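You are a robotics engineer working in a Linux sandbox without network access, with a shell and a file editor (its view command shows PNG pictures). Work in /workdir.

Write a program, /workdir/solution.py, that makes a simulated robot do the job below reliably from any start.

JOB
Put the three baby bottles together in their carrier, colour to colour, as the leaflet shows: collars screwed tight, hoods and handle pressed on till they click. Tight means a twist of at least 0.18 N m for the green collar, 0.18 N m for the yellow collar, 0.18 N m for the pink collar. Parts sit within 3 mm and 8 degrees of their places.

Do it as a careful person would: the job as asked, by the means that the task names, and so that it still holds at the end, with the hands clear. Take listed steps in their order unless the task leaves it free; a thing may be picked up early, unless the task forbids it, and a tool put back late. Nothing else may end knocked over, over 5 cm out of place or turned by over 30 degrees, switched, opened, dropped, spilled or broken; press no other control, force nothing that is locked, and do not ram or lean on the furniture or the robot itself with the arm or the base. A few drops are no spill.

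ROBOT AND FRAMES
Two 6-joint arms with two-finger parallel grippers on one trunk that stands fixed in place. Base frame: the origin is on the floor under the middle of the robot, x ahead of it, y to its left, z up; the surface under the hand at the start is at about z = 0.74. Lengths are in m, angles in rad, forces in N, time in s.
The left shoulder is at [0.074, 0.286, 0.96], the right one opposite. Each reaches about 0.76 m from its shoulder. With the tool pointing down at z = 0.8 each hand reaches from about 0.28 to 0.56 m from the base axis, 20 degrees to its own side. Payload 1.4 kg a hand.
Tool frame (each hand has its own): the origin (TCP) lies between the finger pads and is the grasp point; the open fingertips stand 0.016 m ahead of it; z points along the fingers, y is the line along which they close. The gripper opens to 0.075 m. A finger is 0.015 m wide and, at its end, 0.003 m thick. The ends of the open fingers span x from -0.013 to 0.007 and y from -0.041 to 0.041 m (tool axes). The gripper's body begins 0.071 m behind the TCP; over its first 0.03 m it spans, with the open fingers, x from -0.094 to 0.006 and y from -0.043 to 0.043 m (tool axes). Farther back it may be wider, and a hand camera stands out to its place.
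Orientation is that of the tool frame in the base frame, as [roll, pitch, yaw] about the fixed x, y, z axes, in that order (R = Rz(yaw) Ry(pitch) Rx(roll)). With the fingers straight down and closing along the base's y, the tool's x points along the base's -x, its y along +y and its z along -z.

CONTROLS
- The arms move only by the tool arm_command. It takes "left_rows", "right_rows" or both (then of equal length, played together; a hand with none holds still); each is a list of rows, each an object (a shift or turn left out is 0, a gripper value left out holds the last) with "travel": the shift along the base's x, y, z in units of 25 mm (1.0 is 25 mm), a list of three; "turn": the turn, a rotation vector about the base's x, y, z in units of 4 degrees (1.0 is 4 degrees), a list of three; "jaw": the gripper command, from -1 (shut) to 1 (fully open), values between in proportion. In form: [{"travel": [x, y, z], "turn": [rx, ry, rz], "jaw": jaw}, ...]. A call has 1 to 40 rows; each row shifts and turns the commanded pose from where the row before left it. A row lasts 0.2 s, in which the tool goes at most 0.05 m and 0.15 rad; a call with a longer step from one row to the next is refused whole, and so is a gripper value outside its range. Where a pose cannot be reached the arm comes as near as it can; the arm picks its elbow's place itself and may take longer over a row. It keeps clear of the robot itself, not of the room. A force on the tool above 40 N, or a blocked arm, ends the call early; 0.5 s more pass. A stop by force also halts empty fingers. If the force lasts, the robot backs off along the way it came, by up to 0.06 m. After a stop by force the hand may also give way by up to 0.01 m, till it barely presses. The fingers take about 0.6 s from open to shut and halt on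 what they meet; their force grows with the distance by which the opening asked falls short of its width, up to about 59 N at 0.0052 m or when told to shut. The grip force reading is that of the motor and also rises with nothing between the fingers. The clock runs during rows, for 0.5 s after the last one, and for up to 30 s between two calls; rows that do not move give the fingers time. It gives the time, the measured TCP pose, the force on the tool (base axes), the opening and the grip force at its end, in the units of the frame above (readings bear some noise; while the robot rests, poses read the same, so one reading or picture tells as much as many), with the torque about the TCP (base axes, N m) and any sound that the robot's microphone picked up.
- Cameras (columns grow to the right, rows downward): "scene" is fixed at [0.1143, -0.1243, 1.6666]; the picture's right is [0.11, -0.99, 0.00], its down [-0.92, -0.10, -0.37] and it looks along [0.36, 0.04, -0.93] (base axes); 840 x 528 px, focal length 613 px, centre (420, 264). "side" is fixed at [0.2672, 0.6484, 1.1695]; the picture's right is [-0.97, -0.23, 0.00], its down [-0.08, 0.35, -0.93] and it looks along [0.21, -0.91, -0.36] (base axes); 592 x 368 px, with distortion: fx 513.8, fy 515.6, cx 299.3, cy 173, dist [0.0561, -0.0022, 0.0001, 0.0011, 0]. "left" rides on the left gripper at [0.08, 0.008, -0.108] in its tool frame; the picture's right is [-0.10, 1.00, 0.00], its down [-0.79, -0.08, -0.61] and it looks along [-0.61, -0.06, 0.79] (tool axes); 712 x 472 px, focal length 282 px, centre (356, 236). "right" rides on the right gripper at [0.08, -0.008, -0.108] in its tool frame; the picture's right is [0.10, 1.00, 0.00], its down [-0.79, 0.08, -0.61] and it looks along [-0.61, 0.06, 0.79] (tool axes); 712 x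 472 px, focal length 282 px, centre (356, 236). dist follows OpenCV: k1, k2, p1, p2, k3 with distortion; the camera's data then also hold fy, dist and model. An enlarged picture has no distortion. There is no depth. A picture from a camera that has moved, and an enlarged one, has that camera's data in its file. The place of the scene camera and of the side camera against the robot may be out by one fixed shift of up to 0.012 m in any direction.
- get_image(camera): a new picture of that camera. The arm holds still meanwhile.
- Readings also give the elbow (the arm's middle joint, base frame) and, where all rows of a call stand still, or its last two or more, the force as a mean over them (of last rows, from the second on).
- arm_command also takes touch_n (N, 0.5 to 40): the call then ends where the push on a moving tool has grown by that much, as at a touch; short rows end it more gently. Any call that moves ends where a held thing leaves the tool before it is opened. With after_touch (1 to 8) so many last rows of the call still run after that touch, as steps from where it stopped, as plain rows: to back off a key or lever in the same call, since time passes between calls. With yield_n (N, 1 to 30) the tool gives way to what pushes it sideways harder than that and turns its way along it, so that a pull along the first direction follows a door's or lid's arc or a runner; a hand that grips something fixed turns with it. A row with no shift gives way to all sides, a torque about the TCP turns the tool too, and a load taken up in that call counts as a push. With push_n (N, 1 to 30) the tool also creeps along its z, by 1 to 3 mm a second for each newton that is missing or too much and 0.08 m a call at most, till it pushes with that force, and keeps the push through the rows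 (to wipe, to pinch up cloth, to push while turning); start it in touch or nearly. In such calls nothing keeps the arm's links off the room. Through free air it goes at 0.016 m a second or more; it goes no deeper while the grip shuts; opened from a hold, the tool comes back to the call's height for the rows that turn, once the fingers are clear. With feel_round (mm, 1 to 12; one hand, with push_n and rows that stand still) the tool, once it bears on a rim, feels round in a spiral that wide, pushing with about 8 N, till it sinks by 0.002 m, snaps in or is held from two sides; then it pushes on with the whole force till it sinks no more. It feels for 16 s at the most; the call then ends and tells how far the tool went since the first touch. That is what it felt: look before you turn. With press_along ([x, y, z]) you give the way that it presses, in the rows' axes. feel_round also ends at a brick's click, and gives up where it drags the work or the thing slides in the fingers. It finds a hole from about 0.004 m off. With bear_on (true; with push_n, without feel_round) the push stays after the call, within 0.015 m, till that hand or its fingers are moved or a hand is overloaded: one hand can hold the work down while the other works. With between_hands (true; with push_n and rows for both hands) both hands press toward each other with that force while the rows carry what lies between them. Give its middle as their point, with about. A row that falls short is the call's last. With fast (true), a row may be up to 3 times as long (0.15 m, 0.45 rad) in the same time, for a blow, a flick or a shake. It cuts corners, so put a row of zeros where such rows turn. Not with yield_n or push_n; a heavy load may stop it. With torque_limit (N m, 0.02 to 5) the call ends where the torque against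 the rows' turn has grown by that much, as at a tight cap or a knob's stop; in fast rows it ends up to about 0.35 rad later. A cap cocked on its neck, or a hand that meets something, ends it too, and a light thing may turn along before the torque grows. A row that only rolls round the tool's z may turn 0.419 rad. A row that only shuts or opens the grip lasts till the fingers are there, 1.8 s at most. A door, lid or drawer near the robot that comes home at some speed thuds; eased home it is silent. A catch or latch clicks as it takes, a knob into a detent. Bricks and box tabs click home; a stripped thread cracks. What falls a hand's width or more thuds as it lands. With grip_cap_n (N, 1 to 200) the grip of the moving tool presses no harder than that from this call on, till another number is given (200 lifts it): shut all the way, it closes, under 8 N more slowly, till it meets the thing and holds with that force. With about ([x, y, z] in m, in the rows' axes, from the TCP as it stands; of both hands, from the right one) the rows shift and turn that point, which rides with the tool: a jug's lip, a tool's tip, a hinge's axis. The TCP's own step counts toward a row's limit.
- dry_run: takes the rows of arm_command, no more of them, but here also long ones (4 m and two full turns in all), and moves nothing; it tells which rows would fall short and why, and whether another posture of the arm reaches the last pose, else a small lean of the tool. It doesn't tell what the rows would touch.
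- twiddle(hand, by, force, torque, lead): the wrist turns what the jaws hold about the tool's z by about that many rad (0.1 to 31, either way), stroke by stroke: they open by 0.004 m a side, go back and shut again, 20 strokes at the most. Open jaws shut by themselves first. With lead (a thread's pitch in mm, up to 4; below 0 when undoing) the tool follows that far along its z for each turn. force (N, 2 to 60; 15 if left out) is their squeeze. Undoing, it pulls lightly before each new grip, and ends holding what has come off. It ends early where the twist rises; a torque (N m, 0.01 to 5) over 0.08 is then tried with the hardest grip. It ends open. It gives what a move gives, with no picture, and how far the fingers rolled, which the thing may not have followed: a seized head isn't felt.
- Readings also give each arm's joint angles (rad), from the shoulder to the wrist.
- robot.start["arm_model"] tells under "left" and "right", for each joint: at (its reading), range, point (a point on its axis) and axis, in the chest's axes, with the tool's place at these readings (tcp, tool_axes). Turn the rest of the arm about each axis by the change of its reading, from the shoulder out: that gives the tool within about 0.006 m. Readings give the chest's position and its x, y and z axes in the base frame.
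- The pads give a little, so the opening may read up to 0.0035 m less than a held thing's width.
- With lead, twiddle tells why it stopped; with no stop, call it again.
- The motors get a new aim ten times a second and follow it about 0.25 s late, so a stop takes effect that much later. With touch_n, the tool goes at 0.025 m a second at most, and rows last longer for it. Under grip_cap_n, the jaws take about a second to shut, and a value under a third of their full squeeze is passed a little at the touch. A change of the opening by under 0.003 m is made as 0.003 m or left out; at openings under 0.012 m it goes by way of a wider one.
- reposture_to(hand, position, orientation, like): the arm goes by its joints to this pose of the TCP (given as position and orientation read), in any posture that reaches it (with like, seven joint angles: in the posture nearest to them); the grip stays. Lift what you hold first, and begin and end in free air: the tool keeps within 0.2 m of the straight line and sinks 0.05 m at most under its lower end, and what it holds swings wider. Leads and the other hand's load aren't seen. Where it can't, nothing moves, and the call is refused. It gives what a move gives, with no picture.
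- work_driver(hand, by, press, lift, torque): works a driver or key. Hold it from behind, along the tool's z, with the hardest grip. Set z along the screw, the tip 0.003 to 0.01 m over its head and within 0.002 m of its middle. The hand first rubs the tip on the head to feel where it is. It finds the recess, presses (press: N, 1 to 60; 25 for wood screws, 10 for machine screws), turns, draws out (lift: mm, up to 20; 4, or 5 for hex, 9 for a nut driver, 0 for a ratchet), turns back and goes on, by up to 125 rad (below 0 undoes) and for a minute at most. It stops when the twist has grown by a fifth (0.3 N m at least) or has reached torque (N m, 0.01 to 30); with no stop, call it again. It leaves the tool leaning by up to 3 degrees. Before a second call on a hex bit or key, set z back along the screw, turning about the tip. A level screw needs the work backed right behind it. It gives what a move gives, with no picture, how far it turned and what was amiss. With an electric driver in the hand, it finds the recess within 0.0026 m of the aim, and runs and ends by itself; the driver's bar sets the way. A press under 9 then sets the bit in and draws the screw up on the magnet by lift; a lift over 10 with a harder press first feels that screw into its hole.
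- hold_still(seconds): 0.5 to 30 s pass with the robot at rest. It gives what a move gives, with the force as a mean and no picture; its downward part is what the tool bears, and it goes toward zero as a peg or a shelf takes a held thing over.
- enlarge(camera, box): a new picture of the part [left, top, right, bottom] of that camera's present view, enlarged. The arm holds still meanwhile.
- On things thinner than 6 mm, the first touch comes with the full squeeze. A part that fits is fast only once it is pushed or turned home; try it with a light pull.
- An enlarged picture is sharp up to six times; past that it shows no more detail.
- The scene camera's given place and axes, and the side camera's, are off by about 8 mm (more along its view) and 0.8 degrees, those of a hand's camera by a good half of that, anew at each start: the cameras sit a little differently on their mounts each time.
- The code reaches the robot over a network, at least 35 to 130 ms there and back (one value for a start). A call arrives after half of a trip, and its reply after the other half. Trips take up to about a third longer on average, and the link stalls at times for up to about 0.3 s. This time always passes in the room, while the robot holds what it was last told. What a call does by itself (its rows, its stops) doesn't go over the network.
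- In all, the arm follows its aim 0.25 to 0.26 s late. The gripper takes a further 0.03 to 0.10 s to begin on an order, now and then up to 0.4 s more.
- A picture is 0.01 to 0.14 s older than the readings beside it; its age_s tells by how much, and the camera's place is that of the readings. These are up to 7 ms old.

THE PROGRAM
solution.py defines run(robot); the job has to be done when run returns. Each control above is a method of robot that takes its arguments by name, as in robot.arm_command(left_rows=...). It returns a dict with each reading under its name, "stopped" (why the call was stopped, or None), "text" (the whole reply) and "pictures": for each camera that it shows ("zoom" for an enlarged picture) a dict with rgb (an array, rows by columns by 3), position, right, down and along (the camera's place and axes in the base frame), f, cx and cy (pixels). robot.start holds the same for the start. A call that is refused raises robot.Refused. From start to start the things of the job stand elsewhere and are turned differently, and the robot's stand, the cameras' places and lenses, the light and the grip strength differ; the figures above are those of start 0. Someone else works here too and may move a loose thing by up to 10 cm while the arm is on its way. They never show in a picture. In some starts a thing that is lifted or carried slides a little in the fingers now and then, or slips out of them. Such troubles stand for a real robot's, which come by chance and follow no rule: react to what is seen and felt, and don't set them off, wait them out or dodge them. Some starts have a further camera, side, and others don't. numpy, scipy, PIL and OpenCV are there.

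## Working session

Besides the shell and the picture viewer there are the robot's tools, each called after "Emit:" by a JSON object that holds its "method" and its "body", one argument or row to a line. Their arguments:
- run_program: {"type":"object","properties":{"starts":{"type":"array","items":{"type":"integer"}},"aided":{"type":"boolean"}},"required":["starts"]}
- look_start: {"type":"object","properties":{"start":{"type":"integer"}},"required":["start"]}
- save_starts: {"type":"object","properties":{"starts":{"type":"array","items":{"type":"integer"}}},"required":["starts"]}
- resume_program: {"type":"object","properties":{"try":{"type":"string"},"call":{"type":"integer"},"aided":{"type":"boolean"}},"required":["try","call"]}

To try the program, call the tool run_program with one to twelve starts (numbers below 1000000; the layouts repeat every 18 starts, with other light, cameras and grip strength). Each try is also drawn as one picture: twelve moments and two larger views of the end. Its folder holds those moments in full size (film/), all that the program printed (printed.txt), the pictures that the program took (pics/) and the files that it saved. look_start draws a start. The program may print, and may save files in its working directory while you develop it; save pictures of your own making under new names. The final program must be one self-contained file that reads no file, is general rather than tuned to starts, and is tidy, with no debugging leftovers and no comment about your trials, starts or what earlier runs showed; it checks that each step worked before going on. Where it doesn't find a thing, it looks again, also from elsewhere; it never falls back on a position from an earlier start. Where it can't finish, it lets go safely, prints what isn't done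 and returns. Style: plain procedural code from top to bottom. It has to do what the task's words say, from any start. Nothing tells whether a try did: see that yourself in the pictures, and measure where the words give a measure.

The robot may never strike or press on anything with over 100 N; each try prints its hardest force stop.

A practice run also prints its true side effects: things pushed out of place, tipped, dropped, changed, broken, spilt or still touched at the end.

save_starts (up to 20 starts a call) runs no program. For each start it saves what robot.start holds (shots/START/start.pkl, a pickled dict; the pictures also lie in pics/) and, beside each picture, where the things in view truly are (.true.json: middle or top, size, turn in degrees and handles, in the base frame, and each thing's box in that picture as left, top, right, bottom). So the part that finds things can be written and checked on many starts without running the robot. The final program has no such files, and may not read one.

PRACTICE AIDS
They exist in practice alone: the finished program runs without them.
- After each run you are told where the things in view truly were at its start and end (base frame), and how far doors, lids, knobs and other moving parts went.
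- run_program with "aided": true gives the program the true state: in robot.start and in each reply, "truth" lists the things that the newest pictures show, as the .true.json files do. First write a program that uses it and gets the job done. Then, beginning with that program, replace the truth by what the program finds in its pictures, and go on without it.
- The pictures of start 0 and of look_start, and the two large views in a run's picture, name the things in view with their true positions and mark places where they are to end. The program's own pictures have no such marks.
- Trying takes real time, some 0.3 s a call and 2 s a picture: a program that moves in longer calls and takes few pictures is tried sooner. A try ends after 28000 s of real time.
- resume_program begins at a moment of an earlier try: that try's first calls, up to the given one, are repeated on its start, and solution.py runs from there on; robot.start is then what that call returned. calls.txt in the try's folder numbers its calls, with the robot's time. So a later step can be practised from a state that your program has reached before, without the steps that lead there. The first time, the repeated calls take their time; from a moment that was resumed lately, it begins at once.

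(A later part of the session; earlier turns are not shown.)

```bash
cd /workdir; cat src/g_plan.py
```

```text
from f_find import *
# ---------------------------------------------------------------- choosing routes

def swing(hand, A, B):
    """Poses from A to B with every joint turning evenly."""
    a, b = posture(hand, np.array([A, B]))['angles']
    return tool_at(hand, np.linspace(a, b, int((abs(b - a) * [1, 1, 1, 0.6, 0.6, 0.4]).max() / 0.04) + 2))


def way_cost(room, poses, body, least):
    """The length of a way, with a surcharge where it is tight."""
    gap, exposed = survey_poses(room, poses, body)
    if gap.min() < least:
        return np.inf
    steps = np.linalg.norm(np.diff(spread(poses, np.array([[0, 0, 0], [0, 0, -0.2], [0.1, 0, -0.1]])), axis=0), axis=2).max(1)
    return steps @ (1 + 25 * ramp(gap, 0.045, 0) ** 2 + 30 * exposed)[1:]


def ways_up(room, T, body):
    """Straight ways from a pose into more open space, as (cost, poses)."""
    hand = room['hand']
    least = min(survey_poses(room, T[None], body)[0][0] - 0.003, 0.01)
    slack = min(reach_slack(hand, T[None])[0], 0.002)
    ways = [(0.0, T[None])]
    for rise, back in itertools.product((0, 0.03, 0.06, 0.1, 0.14, 0.18, 0.24), (0, 0.02, 0.07, 0.14)):
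        top = pose(rise * UP - back * level(heading(hand, T[:3, 3]))) @ T
        poses = between(T, top, np.linspace(0, 1, int(np.hypot(rise, back) / 0.016) + 2))
        if rise + back and reach_slack(hand, poses).min() > slack - 0.001:
            ways.append((way_cost(room, poses, body, least), poses))
    return [way for way in ways if np.isfinite(way[0])]


def paced(room, poses, body):
    """Thins out the poses of a way, one for each row, so that the hand goes faster the more room it has."""
    pace = np.clip(0.9 * survey_poses(room, poses, body)[0][1:], 0.012, 0.043)
    rows = np.cumsum(np.maximum(np.linalg.norm(np.diff(poses[:, :3, 3], axis=0), axis=1) / pace,
                                np.linalg.norm(rotvec(poses[1:, :3, :3] @ poses[:-1, :3, :3].transpose(0, 2, 1)), axis=1) / pace / 3))
    if not len(rows):
        return poses
    marks = np.interp(np.linspace(0, rows[-1], int(rows[-1]) + 2)[1:], np.r_[0, rows], np.arange(len(poses)))
    return np.array([between(poses[int(mark)], poses[int(np.ceil(mark))], [mark % 1])[0] for mark in marks])


def route(hand, goal, body):
    """Poses that take a hand to the goal clear of everything, or None."""
    room, start = room_for(hand), tool_pose(hand)
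    least = min(survey_poses(room, np.array([start, goal]), body)[0].min() - 0.003, 0.01)
    if survey_poses(room, goal[None], body)[0][0] < 0.001 or reach_slack(hand, goal[None])[0] < -0.003:
        return None
    perch = hand_at(hand, (heading(hand, start[:3, 3]) + heading(hand, goal[:3, 3])) / 2, 0.42, 1.15, 55 * DEG)
    choices = []
    for (up_cost, up), (down_cost, down) in itertools.product(ways_up(room, start, body), ways_up(room, goal, body)):
        for stops in ([up[-1], down[-1]], [up[-1], perch, down[-1]]):
            length = np.linalg.norm(np.diff(np.array(stops)[:, :3, 3], axis=0), axis=1).sum()
            choices.append((up_cost + down_cost, length, up, stops, down))
    best_cost, best = np.inf, None
    for number, (cost, length, up, stops, down) in enumerate(sorted(choices, key=lambda choice: choice[0] + choice[1])):
        if cost + length > best_cost - 0.1 or (number > 60 and best is not None):
            break
        across = np.concatenate([swing(hand, A, B) for A, B in zip(stops, stops[1:])])
        if survey_poses(room, across[::5], body)[0].min() > least:
            cost += way_cost(room, across, body, least)
            if cost < best_cost:
                best_cost, best = cost, (up, across, down[::-1])
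    job['route'] = (number, best_cost)  # DEV
    return best and np.concatenate([paced(room, leg, body) for leg in best if len(leg) > 1])


def hand_at(hand, angle, distance, height, tilt):
    """A tool pose in line with the arm."""
    return pose(arm_base(hand) * [1, 1, 0] + distance * level(angle) + height * UP, leaning(angle, tilt))


def rest_pose(hand):
    return hand_at(hand, 42 * DEG * SIDE[hand], 0.25, 1.02, 10 * DEG)


# ---------------------------------------------------------------- choosing grips

TILTS = np.arange(15, 73, 3) * DEG
TURNS = np.arange(-70, 71, 10) * DEG
FINGERTIP = np.array([6.5, 0, 16.5]) * MM   # the lowest corner of a leaning finger


def make_grips(rows):
    """From the fingertips' height above the part's foot in mm, the squeeze in N and the opening that is read in mm."""
    return {kind: {'tip': tip * MM, 'force': force, 'width': width * MM, 'open': min(2 * SHAPES[kind]['radius'] + 0.018, 0.075),
                   'along': 0.0, 'tilts': TILTS} for kind, (tip, force, width) in rows.items()}


GRIPS = make_grips({'bottle': (62, 20, 46), 'vent': (6, 12, 33), 'teat': (6.5, 5, 20), 'collar': (2.5, 25, 43.7),
                    'hood': (3, 15, 42), 'handle': (160, 35, 28.5)})
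# these reach farther and into tighter places, but only do for moving a part on the table
HIGH_GRIPS = make_grips({'bottle': (78, 20, 46), 'vent': (13.8, 12, 15.5), 'teat': (24, 5, 8), 'collar': (11, 25, 39),
                         'hood': (28, 10, 36), 'handle': (120, 35, 13)})
LYING_GRIP_AT = {'bottle': 58 * MM, 'vent': 9 * MM, 'teat': 8 * MM, 'collar': 6 * MM, 'hood': 12 * MM, 'handle': 125 * MM}


def upright(part):
    return part_pose(part)[2, 2] > 0.85


def lying(part):
    return abs(part_pose(part)[2, 2]) <= 0.85


def heights(part):
    return apply(part_pose(part), part_points(part))[:, 2]


def grips_for(part):
    kind = part['kind']
    if upright(part):
        return [GRIPS[kind], HIGH_GRIPS[kind]]
    along = LYING_GRIP_AT[kind]
    middle = apply(part_pose(part), along * UP)[2]
    width = HIGH_GRIPS[kind]['width'] if kind == 'handle' else GRIPS[kind]['width']
    return [dict(GRIPS[kind], along=along, tip=max(heights(part).min() + 0.004 - middle, -0.013), width=width, tilts=np.arange(-36, 55, 6) * DEG)]


def grip_point(part, grip):
    """The point from which a grip's height counts."""
    T = part_pose(part)
    return apply(T, grip['along'] * UP) + (T[:3, 2] - UP) * grip['tip'] * upright(part)


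def headroom(part, grip):
    """How far the fingers must rise from a grip to be clear above the part."""
    return heights(part).max() - grip_point(part, grip)[2] - grip['tip'] + 0.012


def grasp_pose(point, grip, yaw, tilt):
    """The tool pose that takes a part with its grip point here."""
    R = leaning(yaw, tilt)
    depth, rise = max(-2.5, 6 - 11.5 * np.cos(tilt)) * MM, max(0, -11.5 * np.sin(tilt)) * MM
    return pose(point + (grip['tip'] + rise) * UP + depth * level(yaw) - R @ FINGERTIP, R)


def turns_for(hand, part):
    """The turns from the arm's heading at which the fingers can close on a part."""
    if not lying(part):
        return TURNS
    T = part_pose(part)
    return (np.arctan2(T[1, 2], T[0, 2]) - heading(hand, T[:3, 3]) + [0, np.pi]) % (2 * np.pi) - np.pi


def pose_costs(room, poses, body, lift, margin=0.003):
    """How awkward each tool pose is; it must be clear of everything and within reach, also when raised by lift."""
    slack, high = (reach_slack(room['hand'], raised(poses, height)) for height in (0, lift))
    slack = np.minimum(slack, reach_slack(room['hand'], raised(poses, min(lift, 0.05))))
    costs, fit = np.full(len(poses), np.inf), slack > margin - 0.001
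    if fit.any():
        gap, exposed = survey_poses(room, poses[fit], body)
        tight = 0.012 / np.maximum(gap, MM) + 0.008 / np.maximum(slack[fit], MM)
        costs[fit] = np.where(gap > margin, tight + 20 * exposed + 3 * (high[fit] < 0.004), np.inf)
    return costs


def grasp_costs(room, point, grip, lift, turns=TURNS):
    """The cost of gripping at a place for each tilt (rows) and each turn from the arm's heading (columns)."""
    poses = np.array([grasp_pose(point, grip, heading(room['hand'], point) + turn, tilt) for tilt in grip['tilts'] for turn in turns])
    costs = pose_costs(room, poses, hand_points(grip['open']), lift).reshape(-1, len(turns))
    return costs + 2 * (grip['tilts'][:, None] - 30 * DEG) ** 2 + 0.5 * turns ** 2


def taking_costs(part, grip, leave_out=(), later=False):
    """The costs of taking a part with either hand, raised near grips that have already failed where it is."""
    point, costs = grip_point(part, grip), {}
    for hand in HANDS:
        turns = turns_for(hand, part)
        costs[hand] = grasp_costs(room_for(hand, [part, *leave_out], True, later), point, grip, headroom(part, grip) + 0.013, turns)
        for balk in part['balks']:
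            if balk['hand'] == hand and np.linalg.norm(balk['place'] - middle_of(part)) < 0.02:
                costs[hand] += 1 + 4 * np.exp(-((grip['tilts'][:, None] - balk['tilt']) / 0.2) ** 2 - ((turns - balk['turn']) / 0.4) ** 2)
    return costs


def can_take(part, leave_out=(), later=False):
    return any(np.isfinite(costs).any() for grip in grips_for(part) for costs in taking_costs(part, grip, leave_out, later).values())


def seat_point(seat):
    return apply(part_pose(seat['base']), seat['at'])


def room_at(seat, hand):
    return room_for(hand, [seat['base']] if seat['base']['kind'] != 'carrier' else [], True)


def placing_costs(seat, grip):
    return {hand: grasp_costs(room_at(seat, hand), seat_point(seat), grip, seat['lift']) for hand in HANDS}


def best_carry(taking, placing):
    """The cheapest hand and tilt for both ends of a carry, with the turn for taking."""
    options = [{'cost': taking[hand][i].min() + placing[hand][i].min(), 'hand': hand, 'tilt': tilt, 'turn': TURNS[taking[hand][i].argmin()]}
               for hand in HANDS for i, tilt in enumerate(TILTS)]
    return min(options, key=lambda option: option['cost'])


def longest_stroke(collar, bottle):
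    """The hand, tilt and two turns between which a collar on its bottle can be twisted farthest."""
    options = []
    for hand, costs in taking_costs(collar, GRIPS['collar'], [bottle]).items():
        for i, first, last in itertools.product(range(len(TILTS)), range(len(TURNS)), range(len(TURNS))):
            if 0 < first - last <= 9:
                options.append({'cost': costs[i, last:first + 1].max() - 3 * (TURNS[first] - TURNS[last]), 'hand': hand,
                                'tilt': TILTS[i], 'turn': TURNS[first], 'span': TURNS[first] - TURNS[last]})
    return min(options, key=lambda option: option['cost'])


def upright_tilt(local):
    """The tool's tilt at which a part that it holds at this local pose stands upright."""
    return np.arctan2(-local[0, 2], -local[2, 2])


def hold_pose(local, foot, yaw):
    """The tool pose that stands a part, held at this local pose, upright with its foot here."""
    R = leaning(yaw, upright_tilt(local))
    R = turn_onto(R @ local[:3, 2], UP) @ R
    return pose(foot - R @ local[:3, 3], R)


def in_hand(part):
    return inverse(tool_pose(part['holder'])) @ part_pose(part)


def holding_costs(part, grip, seat, yaws):
    """How awkward it is to stand a held part on its seat with the hand coming from each of these headings."""
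    poses = np.array([hold_pose(in_hand(part), seat_point(seat), yaw) for yaw in yaws])
    return pose_costs(room_at(seat, part['holder']), poses, hand_points(grip['open']), seat['lift'], 0.0005)


def best_yaw(part, grip, seat):
    yaws = heading(part['holder'], seat_point(seat)) + TURNS
    return yaws[(holding_costs(part, grip, seat, yaws) + 0.5 * TURNS ** 2).argmin()]


def free_spots(part, avoid):
    """Free places on the table, away from a point, from which both hands can take a part later on, as (cost, place)."""
    rooms, grip = [room_for(hand, [part], True, True) for hand in HANDS], GRIPS[part['kind']]
    grid = np.array(list(itertools.product(np.arange(0.26, 0.6, 0.02), np.arange(-0.3, 0.31, 0.02), [TABLE])))
    gap = gap_to_parts(rooms[0], grid + 0.005 * UP)
    inside = -(grid[:, :2] @ job['patch'][:, :2].T + job['patch'][:, 2]).max(1)
    rank = np.linalg.norm(grid[:, :2] - [0.38, 0], axis=1) - 10 * gap
    free = (gap > SHAPES[part['kind']]['radius'] + 0.012) & (inside > 0.02) & (np.linalg.norm((grid - avoid)[:, :2], axis=1) > 0.1)
    spots = []
    for spot in grid[free][np.argsort(rank[free])]:
        if len(spots) < 16 and all(np.linalg.norm(spot - other) > 0.035 for _, other in spots):
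            spots.append((sum(np.minimum(grasp_costs(room, spot, grip, 0.05).min(1), 8).mean() for room in rooms), spot))
    return spots


def best_set_down(hand, part, local, spots):
    """Where and how to set a held part down, as upright as the hand can hold it: (cost, tool pose, place)."""
    points, ideal, shape = apply(local, part_points(part)), upright_tilt(local), SHAPES[part['kind']]
    limits = np.array([(-90, 90), (-42, 66), (-36, 57), (-30, 51), (-24, 45), (-15, 36)]) * DEG
    options = []
    for (cost, spot), turn, lean in itertools.product(spots, np.arange(-100, 101, 20) * DEG, np.unique(np.clip(ideal, *limits.T)) - ideal):
        yaw = heading(hand, spot) + turn
        T = turn_about(spot, lean * np.cross(level(yaw), UP)) @ hold_pose(local, spot, yaw)
        T = raised(T, TABLE - min(apply(T, points)[:, 2].min(), apply(T, FINGER)[:, 2].min() - 0.001))
        options.append((cost + 0.5 * turn ** 2 + 8 * abs(lean) * shape['height'] / shape['radius'], T, spot))
    if not options:
        return np.inf, None, None
    body = np.r_[hand_points(GRIPS[part['kind']]['open']), points[::3]]
    costs = pose_costs(room_for(hand, [part], True), np.array([T for _, T, _ in options]), body, 0.04) + [cost for cost, _, _ in options]
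    return (costs.min(),) + options[costs.argmin()][1:]


def best_shift(part, spots):
    """The cheapest way to take a part and stand it on one of the spots."""
    options = [{'cost': np.inf}]
    for grip in grips_for(part):
        for hand, costs in taking_costs(part, grip).items():
            point, turns = grip_point(part, grip), turns_for(hand, part)
            for i, j in np.argwhere(np.isfinite(costs)):
                if lying(part) or j == costs[i].argmin():
                    local = inverse(grasp_pose(point, grip, heading(hand, point) + turns[j], grip['tilts'][i])) @ part_pose(part)
                    options.append({'cost': costs[i, j] + best_set_down(hand, part, local, spots)[0] + 4 * (grip is HIGH_GRIPS[part['kind']]),
                                    'hand': hand, 'grip': grip, 'tilt': grip['tilts'][i], 'turn': turns[j]})
    return min(options, key=lambda option: option['cost'])


def sweep_poses(part, hand, side, turn, tilt, length):
    """Tool poses in which the flat side of the shut fingers pushes a part sideways over the table."""
    middle, points = middle_of(part), apply(part_pose(part), part_points(part))
    yaw = heading(hand, middle) + turn
    R = leaning(yaw, tilt) @ rot(UP * side * 90 * DEG)
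    tip = np.r_[middle[:2], TABLE + 0.005] + 0.007 * level(yaw) + ((points - middle) @ R[:, 0]).min() * R[:, 0]
    return np.array([pose(tip + step * R[:, 0] - R @ FINGERTIP, R) for step in np.arange(-0.012, length + MM, 0.012)])


def best_sweep(part, leave_out=()):
    """How best to push a part that no hand can take to where one can: (cost, what sweep_poses takes), or None."""
    rooms = {hand: room_for(hand, [part, *leave_out], True) for hand in HANDS}
    grip, points, options = grips_for(part)[0], apply(part_pose(part), part_points(part)), []
    for hand, side, turn, length in itertools.product(HANDS, (-1, 1), np.arange(-20, 21, 10) * DEG, (0.036, 0.06, 0.084)):
        ways = {tilt: sweep_poses(part, hand, side, turn, tilt, length) for tilt in TILTS[7:]}
        cost, tilt = min((pose_costs(rooms[hand], poses, hand_points(0), 0.03).max(), tilt) for tilt, poses in ways.items())
        shifts = ways[tilt][1:, :3, 3] - ways[tilt][1, :3, 3]
        if np.isfinite(cost) and gap_to_parts(rooms[hand], points + shifts[1:, None]).min() > 0.004:
            cost += min(grasp_costs(rooms[taker], grip_point(part, grip) + shifts[-1], grip, 0.04, turns_for(taker, part)).min() for taker in HANDS)
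            options.append((cost + 10 * length, (hand, side, turn, tilt, length)))
    return min((option for option in options if np.isfinite(option[0])), default=None)


def can_sweep(part, leave_out=()):
    return best_sweep(part, leave_out) is not None


def best_lookout(hand, parts, middle):
    """A pose from which an idle hand's camera sees the parts well, and from the side of the working hand's."""
    poses = []
    for turn, tilt, distance in itertools.product(np.arange(-45, 46, 15) * DEG, (3 * DEG, 18 * DEG, 33 * DEG), (0.13, 0.19, 0.27)):
        R = leaning(heading(hand, middle) + turn, tilt)
        poses.append(pose(middle - distance * R @ job['mount'][hand]['T'][:3, 2], R))
    poses = np.array(poses)
    poses = poses[reach_slack(hand, poses) > 0.01]
    frames, mount = all_frames(), job['mount'][hand]
    pieces, ahead = solids(frames), unit((middle - camera_frame(OTHER[hand])[0][:3, 3]) * [1, 1, 0])
    options = []
    for T, gap, exposed in zip(poses, *survey_poses(room_for(hand), poses, hand_points(0.075))):
        if gap > 0.02:
            view = dict(mount, T=T @ mount['T'], rgb=np.zeros(tuple(mount['size'][::-1]) + (0,)))
            ray = middle - view['T'][:3, 3]
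            counts = [sum(len(edge['points']) for _, edge in visible_edges(view, part, dict(frames, **{hand: (T, frames[hand][1])}), pieces))
                      for part in parts]
            aside = np.linalg.norm(np.cross(unit(ray), ahead))
            options.append((np.log(np.add(counts, 2)).mean() + aside + 10 * gap - 20 * exposed, T))
    return [T for _, T in sorted(options, key=lambda option: -option[0])[:3]]


# For each kind of part, in mm: how far above its seat it first meets its base, passes over it, and should be able to go;
# the gap at which it is lined up, how much of the joint a close look takes in, and how far it may seem beside and above its place
SEATS = {'bottle': (20, 20, 60, 4, 65, 4, 9), 'handle': (18, 18, 180, 3, 80, 2.5, 4), 'vent': (11, 11, 50, 2.4, 45, 1.5, 2.8),
         'teat': (4, 4, 45, 2.4, 45, 0.9, 2.8), 'collar': (9.1, 42, 70, 2.4, 50, 1.6, 2.8), 'hood': (7.5, 38, 70, 2.4, 55, 2, 2.8)}


def make_seat(kind, base, colour=None):
    """Where a part of this kind belongs on its base."""
    at = ON_BOTTLE[kind] * UP if kind in ON_BOTTLE else RING_AT.get(colour, PEG_AT)
    return dict(zip(('meets', 'clears', 'lift', 'gap', 'sight', 'play', 'proud'), np.array(SEATS[kind]) * MM),
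                base=base, at=at, clicks=job['clicks'])


def clicked(seat):
    return job['clicks'] > seat['clicks']
```

```bash
cd /workdir; cat src/h_hands.py
```

```text
from g_plan import *
# ---------------------------------------------------------------- taking, carrying and letting go

def travel(hand, goal, width=None):
    """Takes a hand to the goal by a clear route, and on the way its jaws to a width. True if it got there."""
    way = route(hand, goal, body_of(hand, max(width or 0, opening(hand))))
    dev('travel' if way is not None else 'NO ROUTE', hand, goal[:3, 3], job.get('route'), None if way is None else len(way))  # DEV
    if way is None or move(hand, way, 0.045, jaw=None if width is None else jaw_for(width)):
        return False
    return distance_to(hand, goal) < 0.015


def lift(hand, height):
    return move(hand, [raised(tool_pose(hand), height)], 0.01)


def rest(hand):
    """Takes a hand out of the way."""
    for _ in range(3):
        if np.linalg.norm((tool_pose(hand) - rest_pose(hand))[:3, 3]) < 0.04 or travel(hand, rest_pose(hand), 0.075):
            return
        lift(hand, 0.04)
    raise RuntimeError(f'the {hand} hand finds no way back')


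def watch(hand, parts, middle):
    """Brings an idle hand's camera to bear on the parts."""
    return any(travel(hand, T, 0.075) for T in best_lookout(hand, parts, middle))


def holds(hand, grip):
    return opening(hand) > 0.6 * grip['width'] and job['reply'][hand + '_gripper_force'] > 1


def sight_of(part):
    """How much a picture must take in to show a part with some room round it."""
    return 0.025 + 0.6 * SHAPES[part['kind']]['height']


def forget(part):
    """The part isn't where it was thought to be, and has to be found again."""
    dev('FORGET', part['name'], part_pose(part)[:3, 3])  # DEV
    pass_to(part, None)
    part['loose'] = True
    job['parts'].remove(part)


def balk(part, carry):
    """Notes a grip that has failed."""
    dev('BALK', part['name'], carry['hand'], part['fit'], job['reply']['stopped'])  # DEV
    part['balks'].append(dict(carry, place=middle_of(part)))


def reach_round(part, grip, carry):
    """Brings the open fingers round a part. False if that has to be planned anew."""
    hand, above = carry['hand'], headroom(part, grip)

    def goal(height):
        point, turns = grip_point(part, grip), turns_for(hand, part)
        return raised(grasp_pose(point, grip, heading(hand, point) + turns[abs(turns - carry['turn']).argmin()], carry['tilt']), height)

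    rest(OTHER[hand])
    if not travel(hand, goal(above + 0.013), grip['open']):
        balk(part, carry)
        return False
    if review(*look([hand])):
        return False
    if not shows(part) and not look_at([part], [hand], middle_of(part), sight_of(part)):
        watch(OTHER[hand], [part], middle_of(part))
        if not look_at([part], [OTHER[hand]], middle_of(part), sight_of(part)):
            part['guesses'] = [part_pose(part)]
            forget(part)
            return False
    if not move(hand, [goal(above), goal(0.006)], 0.01) and look_at([part], [hand], grip_point(part, grip) + grip['tip'] * UP, 0.06):
        come_onto(hand, goal(0))
        dev('at', part['name'], hand, 'tilt %.0f turn %.0f' % (carry['tilt'] / DEG, carry['turn'] / DEG), 'miss', (goal(0) - tool_pose(hand))[:3, 3] * 1e3, '%.2f' % part['fit'])  # DEV
        if distance_to(hand, goal(0)) < 0.0035:
            return True
    balk(part, carry)
    lift(hand, above)
    return False


def see_held(part, cameras):
    """Finds how a part sits in the fingers, however it may have slid. False if it isn't there."""
    for slide in (0.001, 0.004, 0.01):
        loosen(part, [slide] * 3 + [20 * slide] * 2 + [0])
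        if look_at([part], cameras, middle_of(part), sight_of(part)):
            return True
    return False


def lift_clear(part):
    """Lifts a held part straight up till it is clear of what it stood on or in."""
    room, points = room_for(part['holder']), apply(part_pose(part), part_points(part))
    clear = (height for height in np.arange(0.03, 0.08, 0.01) if gap_to_parts(room, points + height * UP).min() > 0.008)
    return lift(part['holder'], next(clear, 0.03))


def take(part, grip, carry):
    """Picks a part up. True if it is then in the fingers."""
    hand = carry['hand']
    if not reach_round(part, grip, carry):
        return False
    start, place, widest = tool_pose(hand), part_pose(part), grip['width'] + 0.006 if upright(part) else 0.075
    set_jaws(hand, 0, grip_cap_n=grip['force'])
    if not holds(hand, grip) or opening(hand) > widest:
        balk(part, carry)
    else:
        loosen(part, [0.0015, 0.0015, 0.0003, 0.02, 0.02, 0])
        pass_to(part, hand)
        if not lift_clear(part) and holds(hand, grip) and see_held(part, [hand]):
            dev('held', in_hand(part)[:3, 3] * 1e3, part_pose(part)[:2, 2] / DEG, opening(hand), '%.2f' % part['fit'])  # DEV
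            return True
        if holds(hand, grip):
            move(hand, [raised(start, 0.002)], 0.006)
    dev('NOT HELD', part['name'], opening(hand), job['reply'][hand + '_gripper_force'], part['fit'])  # DEV
    let_go(hand, part, grip)
    lift(hand, 0.04)
    part['guesses'] = [place]
    forget(part)
    return False


def let_go(hand, part, grip):
    pass_to(part, None)
    set_jaws(hand, min(max(opening(hand), grip['width']) + 0.014, grip['open']))


def set_down(part, grip, spots):
    """Stands a held part on a free spot of the table, to be found again there or wherever it has slipped to."""
    hand = part['holder']
    while spots and holds(hand, grip):
        cost, goal, spot = best_set_down(hand, part, in_hand(part), spots)
        dev('set down', cost, spot)  # DEV
        spots = [other for other in spots if other[1] is not spot] if np.isfinite(cost) else []
        if np.isfinite(cost) and travel(hand, raised(goal, 0.03)) and holds(hand, grip):
            see_held(part, [hand])
            creep(hand, raised(best_set_down(hand, part, in_hand(part), [(0, spot)])[1], 0.001))
            part['guesses'] = [pose(spot)]
            break
    else:
        if holds(hand, grip):
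            move(hand, [raised(tool_pose(hand), TABLE - heights(part).min())], 0.005, touch_n=8)
    let_go(hand, part, grip)
    lift(hand, np.clip(heights(part).max() - tool_pose(hand)[2, 3] + 0.04, 0.04, 0.1))
    forget(part)


def sweep(part):
    """Pushes a part that no hand can take to where one can. False if there is no way to."""
    best = best_sweep(part)
    dev('SWEEP', part['name'], best, checkpoint='sweep')  # DEV
    if best:
        hand = best[1][0]
        rest(OTHER[hand])
        set_jaws(hand, 0, grip_cap_n=15)
        if travel(hand, raised(sweep_poses(part, *best[1])[0], 0.03)) and not review(*look([hand])):
            look_at([part], [hand], middle_of(part), 0.06)
            poses = sweep_poses(part, *best[1])
            move(hand, [raised(poses[0], 0.006)], 0.01)
            come_onto(hand, poses[0])
            dev('sweep from', (tool_pose(hand) - poses[0])[:3, 3] * 1e3, part['fit'])  # DEV
            move(hand, poses[1:], 0.006)
            dev('sweep to', (tool_pose(hand) - poses[-1])[:3, 3] * 1e3, job['reply'][hand + '_ft_force'])  # DEV
            move(hand, [poses[-2], raised(poses[-2], 0.03)], 0.01)
            part['guesses'] = [pose((poses[-1] - poses[1])[:3, 3]) @ part_pose(part)]
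            forget(part)
        rest(hand)
    return best is not None


def off_seat(part, seat):
    """How far a part is beside its seat, how far above it, and how much it leans."""
    T = part_pose(part)
    miss = T[:3, 3] - seat_point(seat)
    return np.linalg.norm(miss[:2]), miss[2], np.arccos(min(T[2, 2], 1))


def look_at_seat(part, seat, reach):
    """Looks at a part and its base from two sides."""
    middle = part_pose(part)[:3, 3] + 0.005 * UP
    return look_at([part, seat['base']], HANDS, middle, reach)


def over_seat(part, seat, height):
    """The tool pose that holds a part upright at this height over its seat."""
    return hold_pose(in_hand(part), seat_point(seat) + height * UP, seat['yaw'])


def has_room(part, grip, seat):
    """Whether the hand can stand a part on its seat as it now sits in the fingers."""
    if not np.isfinite(holding_costs(part, grip, seat, [seat['yaw']])[0]): dev('NO ROOM', part['name'], upright_tilt(in_hand(part)) / DEG)  # DEV
    return np.isfinite(holding_costs(part, grip, seat, [seat['yaw']])[0])


def bring_over(part, grip, seat):
    """Carries a held part to just over its seat, and has the other hand watch. False if that doesn't work out."""
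    hand = part['holder']
    for _ in range(3):
        seat['yaw'] = best_yaw(part, grip, seat)
        if not has_room(part, grip, seat):
            return False
        arrived = travel(hand, over_seat(part, seat, seat['clears'] + 0.018))
        if not holds(hand, grip):
            dev('LOST', part['name'], part_pose(part)[:3, 3])  # DEV
            return False
        if arrived:
            watch(OTHER[hand], [part, seat['base']], seat_point(seat) + seat['meets'] * UP)
            loosen(seat['base'], [0.001, 0.001, 0, 0, 0, 0.01 * (seat['base']['kind'] == 'carrier')])
            loosen(part, [0.001] * 3 + [0.02, 0.02, 0])
            if look_at_seat(part, seat, 0.09) and has_room(part, grip, seat):
                return True
        dev('NOT OVER', arrived, part['fit'], seat['base']['fit'])  # DEV
        if not see_held(part, [hand]):
            return False
        look_at([seat['base']], HANDS)
        if any(review(*look([camera])) for camera in HANDS) or not arrived or not has_room(part, grip, seat):
            rest(OTHER[hand])
    return False


def line_up(part, grip, seat, tolerance):
    """Brings a held part right over its seat, all but touching. True when it is there."""
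    hand = part['holder']
    aside, above, _ = off_seat(part, seat)
    if aside > 0.003:
        settle(hand, over_seat(part, seat, above), 0.003, 2)
    for attempt in range(8):
        if not has_room(part, grip, seat):
            return False
        home_in(hand, over_seat(part, seat, seat['meets'] + seat['gap']), in_hand(part)[:3, 3])
        if clicked(seat):
            return True
        if not holds(hand, grip):
            dev('LOST', part['name'], part_pose(part)[:3, 3])  # DEV
            return False
        loosen(part, [0.0002] * 3 + [0.004, 0.004, 0])
        loosen(seat['base'], [0.0003, 0.0003, 0, 0, 0, 0])
        dev('  pre', (part_pose(part)[:3, 3] - seat_point(seat) - seat['meets'] * UP) * 1e3, quiet=True)  # DEV
        seen = look_at_seat(part, seat, seat['sight'])
        aside, above, lean = off_seat(part, seat)
        dev('  off', (part_pose(part)[:3, 3] - seat_point(seat) - seat['meets'] * UP) * 1e3, '%.1f' % (lean / DEG), seen, '%.2f %.2f' % (part['fit'], seat['base']['fit']))  # DEV
        if seen and aside < tolerance * (1 + attempt / 8) and above - seat['meets'] < seat['gap'] + 0.002 and lean < 3 * DEG:
            return True
        if not seen and not see_held(part, HANDS):
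            return False
    return False


def sits(part, seat):
    """Looks whether a part that was let go sits properly on its seat."""
    part['guesses'] = [pose(seat_point(seat) + height * UP) for height in (0, seat['meets'])]
    for doubt in (1, 3):
        put_at(part, pose(seat_point(seat)), doubt * np.array([0.0015, 0.0015, 0.003, 0.05, 0.05, 0]))
        if look_at_seat(part, seat, seat['sight']):
            aside, above, lean = off_seat(part, seat)
            good = aside < seat['play'] and abs(above) < seat['proud'] and lean < 5 * DEG
            dev('sits' if good else 'ASKEW', part['name'], '%.1f %.1f %.1f' % (aside * 1e3, above * 1e3, lean / DEG), '%.2f' % part['fit'], truth=part)  # DEV
            return good
    forget(part)
    return False


def drop_on(part, grip, seat):
    """Lets a light part fall the last bit onto its seat. True if it then sits there."""
    if not line_up(part, grip, seat, 0.00055):
        return False
    let_go(part['holder'], part, grip)
    return sits(part, seat)


def lower_into(part, grip, seat, height):
    """Lowers a held part into or onto its seat, to this height above it. True if it got there."""
    hand = part['holder']
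    for _ in range(4):
        if not line_up(part, grip, seat, 0.0009):
            return False
        move(hand, [over_seat(part, seat, height)], 0.004)
        loosen(part, [0.001] * 3 + [0.02, 0.02, 0])
        loosen(seat['base'], [0.001, 0.001, 0, 0, 0, 0.01])
        look_at_seat(part, seat, seat['sight'])
        above = off_seat(part, seat)[1]
        dev('lowered', '%.1f' % (above * 1e3), job['reply'][hand + '_ft_force'])  # DEV
        if clicked(seat) or above < height + 0.005 and holds(hand, grip):
            return True
        lift(hand, seat['meets'] + seat['gap'] - above + 0.004)
    return False
```

```bash
cd /workdir; cat src/i_steps.py
```

```text
from h_hands import *
# ---------------------------------------------------------------- finding the kit

# heading outwards in degrees, and distance from the arm's base
OVERVIEWS = ((-12, 0.3), (-45, 0.36), (10, 0.3), (-25, 0.41), (-58, 0.33))


def overview_pose(hand, outwards, distance):
    return hand_at(hand, outwards * DEG * SIDE[hand], distance, 1.0, 12 * DEG)


def see_fingers(hand):
    """Learns from the fingers' outline how the hand's camera sits."""
    observe([close_up(hand, tool_pose(hand)[:3, 3], 0.06)], [add_part('fingers', 'black', np.eye(4), np.zeros(6), hand)])


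def survey():
    """Finds the kit, and ties both arms' estimates to it."""
    for hand in HANDS:
        rest(hand)
    find(sharp_picture('scene'), missing(), 0.7)
    for hand in HANDS:
        for outwards, distance in OVERVIEWS[:2]:
            travel(hand, overview_pose(hand, outwards, distance), 0.075)
            see_fingers(hand)
            view = look([hand])[0]
            review(view)
            find(view, missing(), 0.7)
        rest(hand)
    search(False)
    mark_patch()


def nearest_hands(point):
    return sorted(HANDS, key=lambda hand: np.linalg.norm(point - arm_base(hand)))


def look_closely(part, fallen):
    """Checks from near by that a part which was just found is one, and which way up it is."""
    middle = middle_of(part)
    for hand in nearest_hands(middle):
        rest(OTHER[hand])
        if watch(hand, [part], middle):
            look([hand])
            view = close_up(hand, middle_of(part), 0.02 + sight_of(part))
            job['parts'].remove(part)
            if not any(try_place(view, part, T, True) for T in part['guesses']):
                find(view, [part], fallen=fallen, area=middle[:2] + np.array([[-0.05], [0.05]]))
            dev('closely', part['name'], part in job['parts'], part_pose(part)[:3, 3], part_pose(part)[:3, 2], view=view, truth=part)  # DEV
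            if part not in job['parts']:
                job['mistaken'].append((part['name'], middle))
            elif part_pose(part)[2, 2] > 0.995 and abs(part_pose(part)[2, 3] - TABLE) < 0.004:
                stands_at(part, TABLE)
            return


def search(fallen):
    """Looks for whatever is missing, from one place after another."""
    for camera, place in 2 * ([('scene', None)] + [(hand, place) for place in OVERVIEWS for hand in HANDS]):
        wanted = missing()
        if not wanted:
            break
        for hand in HANDS:
            if hand != camera:
                rest(hand)
        if place is None or travel(camera, overview_pose(camera, *place), 0.075):
            view = sharp_picture(camera)
            observe([view], job['parts'])
            review(view)
            for part in wanted:
                any(try_place(view, part, T, True) for T in part['guesses'])
            find(view, missing(), fallen=fallen)
            dev('searched', camera, [part['name'] for part in missing()], view=view)  # DEV
            for part in wanted:
                if part in job['parts'] and part['kind'] != 'carrier':
                    look_closely(part, fallen)
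    job['mistaken'] = []


# ---------------------------------------------------------------- the joints

HOOD_TOP = 45 * MM
PITCH = 3 * MM
COLLAR_HOME = 101.5 * MM
ROLL_LIMIT = 1.75


def join(part, bottle, foot):
    """From now on the part is a piece of the bottle."""
    bottle['pieces'].append(part['pieces'][0][:2] + (foot,))
    job['parts'], job['kit'] = ([other for other in job[name] if other is not part] for name in ('parts', 'kit'))


def split(bottle):
    """Takes the bottle's topmost piece to be a part of its own again."""
    kind, colour, foot = bottle['pieces'].pop()
    part = add_part(kind, colour, part_pose(bottle) @ pose(foot), [0.0015, 0.0015, 0.0007, 0.01, 0.01, 0])
    job['parts'].append(part)
    job['kit'].append(part)
    return part


def on_bottle(part, bottle):
    return apply(inverse(part_pose(bottle)), part_pose(part)[:3, 3])


def check_in_ring(bottle, seat):
    """Looks whether a bottle stands properly in its ring. If not, it counts as loose."""
    bottle['loose'] = True
    loosen(seat['base'], [0.001, 0.001, 0, 0, 0, 0.01])
    if sits(bottle, seat):
        stands_at(bottle, TABLE + PLATE)
        bottle['loose'] = False


def stand_in_ring(bottle, grip, seat):
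    if lower_into(bottle, grip, seat, 0.001):
        let_go(bottle['holder'], bottle, grip)
        check_in_ring(bottle, seat)


def still_stands(bottle):
    """Goes to look at a bottle that was put in its ring. False if it has to be put there anew."""
    seat = make_seat('bottle', the('carrier'), bottle['colour'])
    for hand in HANDS:
        rest(hand)
    review(*look(['scene'], seat_point(seat), 0.2))
    for hand in nearest_hands(seat_point(seat)):
        if watch(hand, [bottle, seat['base']], seat_point(seat) + 0.03 * UP):
            look_at([seat['base']], [hand])
            check_in_ring(bottle, seat)
            break
    return not bottle['loose']


def lay_on(part, grip, seat):
    if drop_on(part, grip, seat):
        join(part, seat['base'], seat['at'])


def top_offset(bottle):
    """How far off centre a bottle's topmost piece lies. None if it's gone or askew, and has to be laid on anew."""
    foot, top = bottle['pieces'][-1][2] * UP, split(bottle)
    if not any(look_at([top, bottle], HANDS, middle_of(top), reach) for reach in (0.045, 0.08)):
        top['guesses'] = [part_pose(top)]
        forget(top)
        return None
    off = on_bottle(top, bottle) * [1, 1, 0]
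    dev('top off', top['name'], off * 1e3, '%.2f' % top['fit'])  # DEV
    if np.linalg.norm(off) > (0.0013 if top['kind'] == 'teat' else 0.0025):
        return None
    join(top, bottle, foot + off)
    return off


def lay_teat_on(teat, grip, seat):
    if top_offset(seat['base']) is not None:
        lay_on(teat, grip, seat)


def lay_collar_on(collar, grip, seat):
    """A collar only goes over a teat that lies well centred, and then draws it to the middle."""
    bottle, off = seat['base'], top_offset(seat['base'])
    if off is not None and drop_on(collar, grip, dict(seat, at=seat['at'] + off / 2)):
        bottle['pieces'][1:] = [(kind, colour, foot * UP) for kind, colour, foot in bottle['pieces'][1:]]
        join(collar, bottle, seat['at'])


def press_hood_on(hood, grip, seat):
    """Lays a hood on its collar and presses it with the shut fingertips till it clicks."""
    hand, bottle = hood['holder'], seat['base']
    R = leaning(seat['yaw'], min(upright_tilt(in_hand(hood)), 60 * DEG))

    def goal(height):
        return pose(part_pose(hood)[:3, 3] + (HOOD_TOP + height) * UP - R @ FINGERTIP, R)

    if drop_on(hood, grip, seat):
        lift(hand, HOOD_TOP + 0.012)
        move(hand, [goal(0.015)], jaw=-1, grip_cap_n=15)
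        for force in (15, 18, 22, 26):
            look_at([hood], HANDS, goal(0)[:3, 3], 0.06)
            creep(hand, goal(0.002))
            move(hand, [goal(-0.001)], 0.002)
            dev('  tip', (tool_pose(hand) - goal(0))[:3, 3] * 1e3, np.arccos(-R[2, 2]) / DEG)  # DEV
            press(hand, apply(tool_pose(hand), FINGERTIP), force)
            move(hand, [goal(0.02)], 0.01)
            loosen(bottle, [0.001, 0.001, 0, 0, 0, 0])
            if not sits(hood, seat) or clicked(seat):
                break
    if clicked(seat):
        join(hood, bottle, seat['at'])


def press_handle_on(handle, grip, seat):
    """Lets the handle down onto its peg, grips its knob hard and presses it till it clicks."""
    hand = handle['holder']
    if not lower_into(handle, grip, seat, 0.003):
        return
    let_go(hand, handle, grip)
    for force in (19, 23, 27, 31):
        loosen(seat['base'], [0.002, 0.002, 0, 0, 0, 0.02])
        if clicked(seat) or not sits(handle, seat):
            break
        settle(hand, grasp_pose(grip_point(handle, grip), grip, seat['yaw'], np.arccos(-tool_pose(hand)[2, 2])), 0.002)
        set_jaws(hand, 0, grip_cap_n=200)
        if holds(hand, grip):
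            press(hand, seat_point(seat), force)
        set_jaws(hand, grip['open'])
    handle['loose'] = not clicked(seat)


def twist_on(bottle):
    """Starts a collar on its thread by strokes about the upright, bearing down so that the bottle stays. True if it took."""
    collar, grip = split(bottle), GRIPS['collar']
    collar['balks'] = list(bottle['balks'])
    stroke = longest_stroke(collar, bottle)
    if not np.isfinite(stroke['cost']):
        raise RuntimeError(f"no room to turn the {collar['name']}")
    hand, yaw = stroke['hand'], heading(stroke['hand'], part_pose(collar)[:3, 3]) + stroke['turn']
    angles = -np.arange(5 * DEG, stroke['span'] + DEG, 5 * DEG)
    dev('strokes', stroke)  # DEV
    started = False
    if reach_round(collar, grip, stroke):
        for turned in np.arange(stroke['span'], 720 * DEG, stroke['span']):
            set_jaws(hand, 0, grip_cap_n=30)
            T, foot = tool_pose(hand), part_pose(collar)[:3, 3]
            if abs(opening(hand) - grip['width']) < 0.003:
                move(hand, [T] + [raised(turn_about(foot, angle * UP) @ T, angle * PITCH / (2 * np.pi)) for angle in angles],
                     push=pressing(foot, 12))
                move(hand, [tool_pose(hand)])
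            set_jaws(hand, grip['open'])
            loosen(collar, [0.002, 0.002, 0.0007, 0.01, 0.01, 0])
            loosen(bottle, [0.001, 0.001, 0, 0, 0, 0])
            loosen(the('carrier'), [0.0015, 0.0015, 0, 0, 0, 0.01])
            look_at([collar, bottle], [hand], foot, 0.06)
            dev('stroke', on_bottle(collar, bottle) * 1e3, '%.2f' % collar['fit'], truth=collar)  # DEV
            started = turned > 230 * DEG and on_bottle(collar, bottle)[2] < ON_BOTTLE['collar'] - 0.0013
            if started or not shows(collar) and not look_at([collar], [hand], foot, 0.09):
                break
            foot = part_pose(collar)[:3, 3]
            move(hand, [grasp_pose(foot + 0.002 * UP, grip, yaw + angle, stroke['tilt']) for angle in np.r_[angles[::-2], 0]])
            look([hand], foot, 0.06)
            settle(hand, grasp_pose(part_pose(collar)[:3, 3], grip, yaw, stroke['tilt']), 0.0015, 3)
        lift(hand, 0.06)
        if not started and not shows(collar):
            collar['guesses'] = [part_pose(collar)]
            forget(collar)
    foot = on_bottle(collar, bottle)
    if collar in job['parts'] and (started or np.linalg.norm(foot - ON_BOTTLE['collar'] * UP, np.inf) < 0.0025 or foot[2] < ON_BOTTLE['collar']):
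        join(collar, bottle, foot[2] * UP)
        bottle['balks'] = collar['balks']
    return started


def station(bottle):
    """A tool pose that holds the bottle out level, well over the table, where the other hand can turn it by its foot."""
    hand, local = bottle['holder'], inverse(in_hand(bottle))
    options = []
    for x, y, z, bearing, slope in itertools.product((0.32, 0.38), (0.0, -0.06), (1.1, 1.16, 1.22), (60, 75), (0, 12, 24)):
        axis = np.cos(slope * DEG) * level(bearing * DEG * SIDE[hand]) + np.sin(slope * DEG) * UP
        feet = np.array([pose([x, y * SIDE[hand], z], turn_onto(UP, axis) @ rot(UP * roll)) for roll in np.arange(0, 360, 15) * DEG])
        own = reach_slack(hand, feet @ local)
        angles, other = joints_for(OTHER[hand], np.concatenate([feet @ pose(UP * depth) for depth in (0.012, -0.08)]))
        options.append((min(own.max(), other[abs(angles[:, 5]) < ROLL_LIMIT + 0.1].min()) - 0.1 * z, feet[own.argmax()] @ local))
        job['st'] = max(job.get('st', (-9,)), (options[-1][0], x, y, z, bearing, slope, own.max(), options[-1][0] + 0.1 * z))  # DEV
    return max(options, key=lambda option: option[0])[1]


def roll(hand, angle, step, **options):
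    aim, count = job['aim'][hand], int(np.ceil(abs(angle) / step))
    return command(hand, [aim @ pose(np.zeros(3), rot(UP * angle * (i + 1) / count)) for i in range(count)], **options)


def wrist_roll(hand, T=None):
    return posture(hand, read_pose(hand) if T is None else T)['angles'][5]


def twist_felt(hand, axis):
    return np.array(job['reply'][hand + '_moment']) @ axis


def turn_bottle(hand, turner, axis, step):
    """One stroke of the turning hand. True if the collar came up tight in it."""
    idle = twist_felt(hand, axis)
    set_jaws(turner, 0, grip_cap_n=45)
    dev('grip', opening(turner), '%.2f %.2f' % (idle, twist_felt(hand, axis)), job['reply'][hand + '_ft_force'], job['reply'][turner + '_ft_force'])  # DEV
    while opening(turner) > 0.04 and wrist_roll(turner) < ROLL_LIMIT - 0.2:
        stopped = roll(turner, ROLL_LIMIT - wrist_roll(turner), step, torque_limit=0.2)
        dev('rolled', '%.2f' % wrist_roll(turner), '%.2f %.2f' % (twist_felt(hand, axis) - idle, -twist_felt(turner, axis)), stopped)  # DEV
        if not stopped:
            break
        for _ in range(16):
            roll(turner, 0.025, 0.025)
            held, turning = twist_felt(hand, axis) - idle, -twist_felt(turner, axis)
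            dev('  twist %.2f %.2f lag %.3f' % (held, turning, trail(turner)[5]))  # DEV
            if (held > 0.28 and turning > 0.5) or turning > 0.75:
                roll(turner, -0.15, 0.05)
                return held > 0.2
    return False


def screw_tight(bottle, grip):
    """One hand holds the collar while the other turns the bottle by its foot till both feel the twist."""
    hand, turner = bottle['holder'], OTHER[bottle['holder']]
    rest(turner)
    if not travel(hand, station(bottle)) or not holds(hand, grip) or not see_held(bottle, [hand]):
        return False
    spin = min((pose(np.zeros(3), rot(UP * angle)) for angle in np.arange(0, 360, 5) * DEG),
               key=lambda spin: abs(wrist_roll(turner, part_pose(bottle) @ spin)))

    def goal(back, turn=-ROLL_LIMIT):
        T = part_pose(bottle) @ pose((0.012 - back) * UP) @ spin
        return T @ pose(np.zeros(3), rot(UP * (turn - wrist_roll(turner, T))))

    tight, to_go = False, (bottle['pieces'][-1][2][2] - COLLAR_HOME) / PITCH * 2 * np.pi
    if travel(turner, goal(0.09), 0.075):
        look_at([bottle], HANDS, middle_of(bottle), 0.1)
        move(turner, [goal(0.04)], 0.01)
        for stroke in range(1, 7):
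            if not holds(hand, grip) or not see_held(bottle, [hand]):
                break
            settle(turner, goal(0), 0.002, 3)
            look([turner], part_pose(bottle)[:3, 3], 0.06)
            settle(turner, goal(0), 0.0015, 3)
            tight = turn_bottle(hand, turner, part_pose(bottle)[:3, 2], 0.12 if 2 * ROLL_LIMIT * stroke < to_go - 2 else 0.05)
            set_jaws(turner, 0.075)
            if tight:
                break
            roll(turner, -ROLL_LIMIT - wrist_roll(turner), 0.13)
        move(turner, [goal(0.09, wrist_roll(turner))], 0.015)
    rest(turner)
    return tight


# ---------------------------------------------------------------- the job

JOINTS = {'bottle': stand_in_ring, 'vent': lay_on, 'teat': lay_teat_on, 'collar': lay_collar_on, 'hood': press_hood_on, 'handle': press_handle_on}


def has(bottle, kind):
    return any(piece[0] == kind for piece in bottle['pieces'])


def open_seats(kind):
    """The seats that still wait for a part of this kind, by colour."""
    if kind == 'handle':
        return {'white': make_seat(kind, the('carrier'))} if the(kind)['loose'] else {}
    bottles = {colour: the('bottle', colour) for colour in COLOURS}
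    if kind == 'bottle':
        return {colour: make_seat(kind, the('carrier'), colour) for colour, bottle in bottles.items() if bottle['loose']}
    return {colour: make_seat(kind, bottle) for colour, bottle in bottles.items() if not has(bottle, kind)}


def loose_parts():
    return [part for part in job['parts'] if part['loose'] and part['kind'] != 'carrier']


def deliver(part, grip, seat):
    """Makes the joint of a held part; where that fails, the part is left on its seat or on the table for another try."""
    hand = part['holder']
    if bring_over(part, grip, seat):
        dev(checkpoint='over')  # DEV
        JOINTS[part['kind']](part, grip, seat)
    if part['holder']:
        lift_clear(part)
        rest(OTHER[hand])
        set_down(part, grip, free_spots(part, seat_point(seat)))
    elif opening(hand) > 0.02:
        lift(hand, max(headroom(part, grip), seat['clears']) + 0.013)


def tighten(bottle):
    """Starts a collar on its thread, then takes the bottle out by it, screws it tight and puts the bottle back."""
    if not twist_on(bottle):
        return
    dev(checkpoint='twisted')  # DEV
    kind, colour, foot = bottle['pieces'][-1]
    grip = dict(GRIPS['collar'], tip=foot[2] + GRIPS['collar']['tip'], force=200)
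    costs = taking_costs(bottle, grip)
    carry = best_carry(costs, costs)
    if take(bottle, grip, carry):
        bottle['loose'] = True
        if screw_tight(bottle, grip):
            job['tight'].add(colour)
            bottle['pieces'][-1] = (kind, colour, COLLAR_HOME * UP)
        dev('tight' if colour in job['tight'] else 'NOT TIGHT', truth=bottle)  # DEV
        if holds(carry['hand'], grip):
            see_held(bottle, [carry['hand']])
        deliver(bottle, grip, make_seat('bottle', the('carrier'), colour))


def shift(part, avoid):
    """Stands a part upright on a better spot of the table. False if there is no way to."""
    spots = free_spots(part, avoid)
    carry = best_shift(part, spots)
    dev('SHIFT', part['name'], part_pose(part)[:3, 3], part_pose(part)[:3, 2], {k: v for k, v in carry.items() if k != 'grip'}, carry.get('grip', {}).get('tip'), checkpoint='shift')  # DEV
    if np.isfinite(carry['cost']) and take(part, carry['grip'], carry):
        set_down(part, carry['grip'], spots)
    return np.isfinite(carry['cost'])


def make_way(part):
    """Moves a part that can't be carried straight to its seat, or else what stands in the way of moving it."""
    place = middle_of(part)
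    distances = [(np.linalg.norm(middle_of(other) - place), other) for other in loose_parts() if other is not part]
    near = blocking = [other for distance, other in sorted(distances, key=lambda pair: pair[0]) if distance < 0.22]
    can_move = can_take if can_take(part, near) else can_sweep
    if shift(part, place if upright(part) else np.zeros(3)) or can_move is can_sweep and sweep(part):
        return
    for other in near[::-1]:
        fewer = [each for each in blocking if each is not other]
        blocking = fewer if can_move(part, fewer) else blocking
    if not can_move(part, near) or not any(shift(other, place) for other in blocking or near):
        raise RuntimeError(f"the {part['name']} is out of reach")


def fit_one(kind, seats):
    """Fits the easiest part of a kind."""
    parts, grip = [part for part in loose_parts() if part['kind'] == kind], GRIPS[kind]
    for part in parts:
        if not upright(part):
            return make_way(part)
    if kind == 'bottle':
        for part in loose_parts():
            behind = part['kind'] != 'bottle' and upright(part) and not can_take(part, loose_parts(), True)
            if behind and (can_take(part, loose_parts()) or can_sweep(part, loose_parts())):
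                return make_way(part)
    taking = [taking_costs(part, grip) for part in parts]
    placing = {colour: placing_costs(seat, grip) for colour, seat in seats.items()}
    pairings = [[(best_carry(costs, placing[colour]), part, seats[colour]) for part, costs, colour in zip(parts, taking, order)]
                for order in itertools.permutations(seats)
                if all(part['colour'] == colour or part['colour'] not in COLOURS for part, colour in zip(parts, order))]
    pairing = min(pairings, key=lambda pairs: sum(min(pair[0]['cost'], 20) for pair in pairs))
    carry, part, seat = min(pairing, key=lambda pair: pair[0]['cost'])
    dev('== next', part['name'], part_pose(part)[:2, 3], carry['hand'], '%.1f' % carry['cost'], checkpoint=kind)  # DEV
    if carry['cost'] > 12:
        return make_way(part)
    if take(part, grip, carry):
        deliver(part, grip, seat)
        if kind in ON_BOTTLE and not has(seat['base'], kind):
            still_stands(seat['base'])


def advance():
    """Does the next thing that the leaflet asks for. False when nothing is left."""
    search(True)
    if missing():
        raise RuntimeError('not found: ' + ', '.join(part['name'] for part in missing()))
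    slack = [the('bottle', colour) for colour in COLOURS if has(the('bottle', colour), 'collar') and colour not in job['tight']]
    for kind in JOINTS:
        if kind == 'collar' and slack:
            tighten(slack[0])
            return True
        if open_seats(kind):
            fit_one(kind, open_seats(kind))
            return True
    return False


def leave_off():
    """Puts down what a hand still holds and takes both hands clear."""
    for part in [part for part in job['parts'] if part['holder']]:
        set_down(part, GRIPS[part['kind']], free_spots(part, np.zeros(3)))
    for hand in HANDS:
        rest(hand)


def attempt(step):
    """Runs a step; whatever stops it, the program goes on. True if it ran to its end."""
    try:
        step()
        return True
    except Exception as trouble:
        import traceback; dev('TROUBLE', traceback.format_exc()[-900:])  # DEV
        print('Stopped:', trouble)
        return False


def assemble():
    for _ in range(70):
        if not advance() and all(still_stands(the('bottle', colour)) for colour in COLOURS):
            return


def run(robot):
    start_job(robot)
    list_kit()
    attempt(survey)
    for _ in range(3):
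        finished = attempt(assemble)
        attempt(leave_off)
        if finished:
            break
    undone = [f'{colour} {kind}' for kind in JOINTS for colour in open_seats(kind)]
    undone += [f'tightening the {colour} collar' for colour in COLOURS if colour not in job['tight']]
    print('Not done: ' + ', '.join(undone) if undone else 'All three bottles are put together in the carrier.')
```

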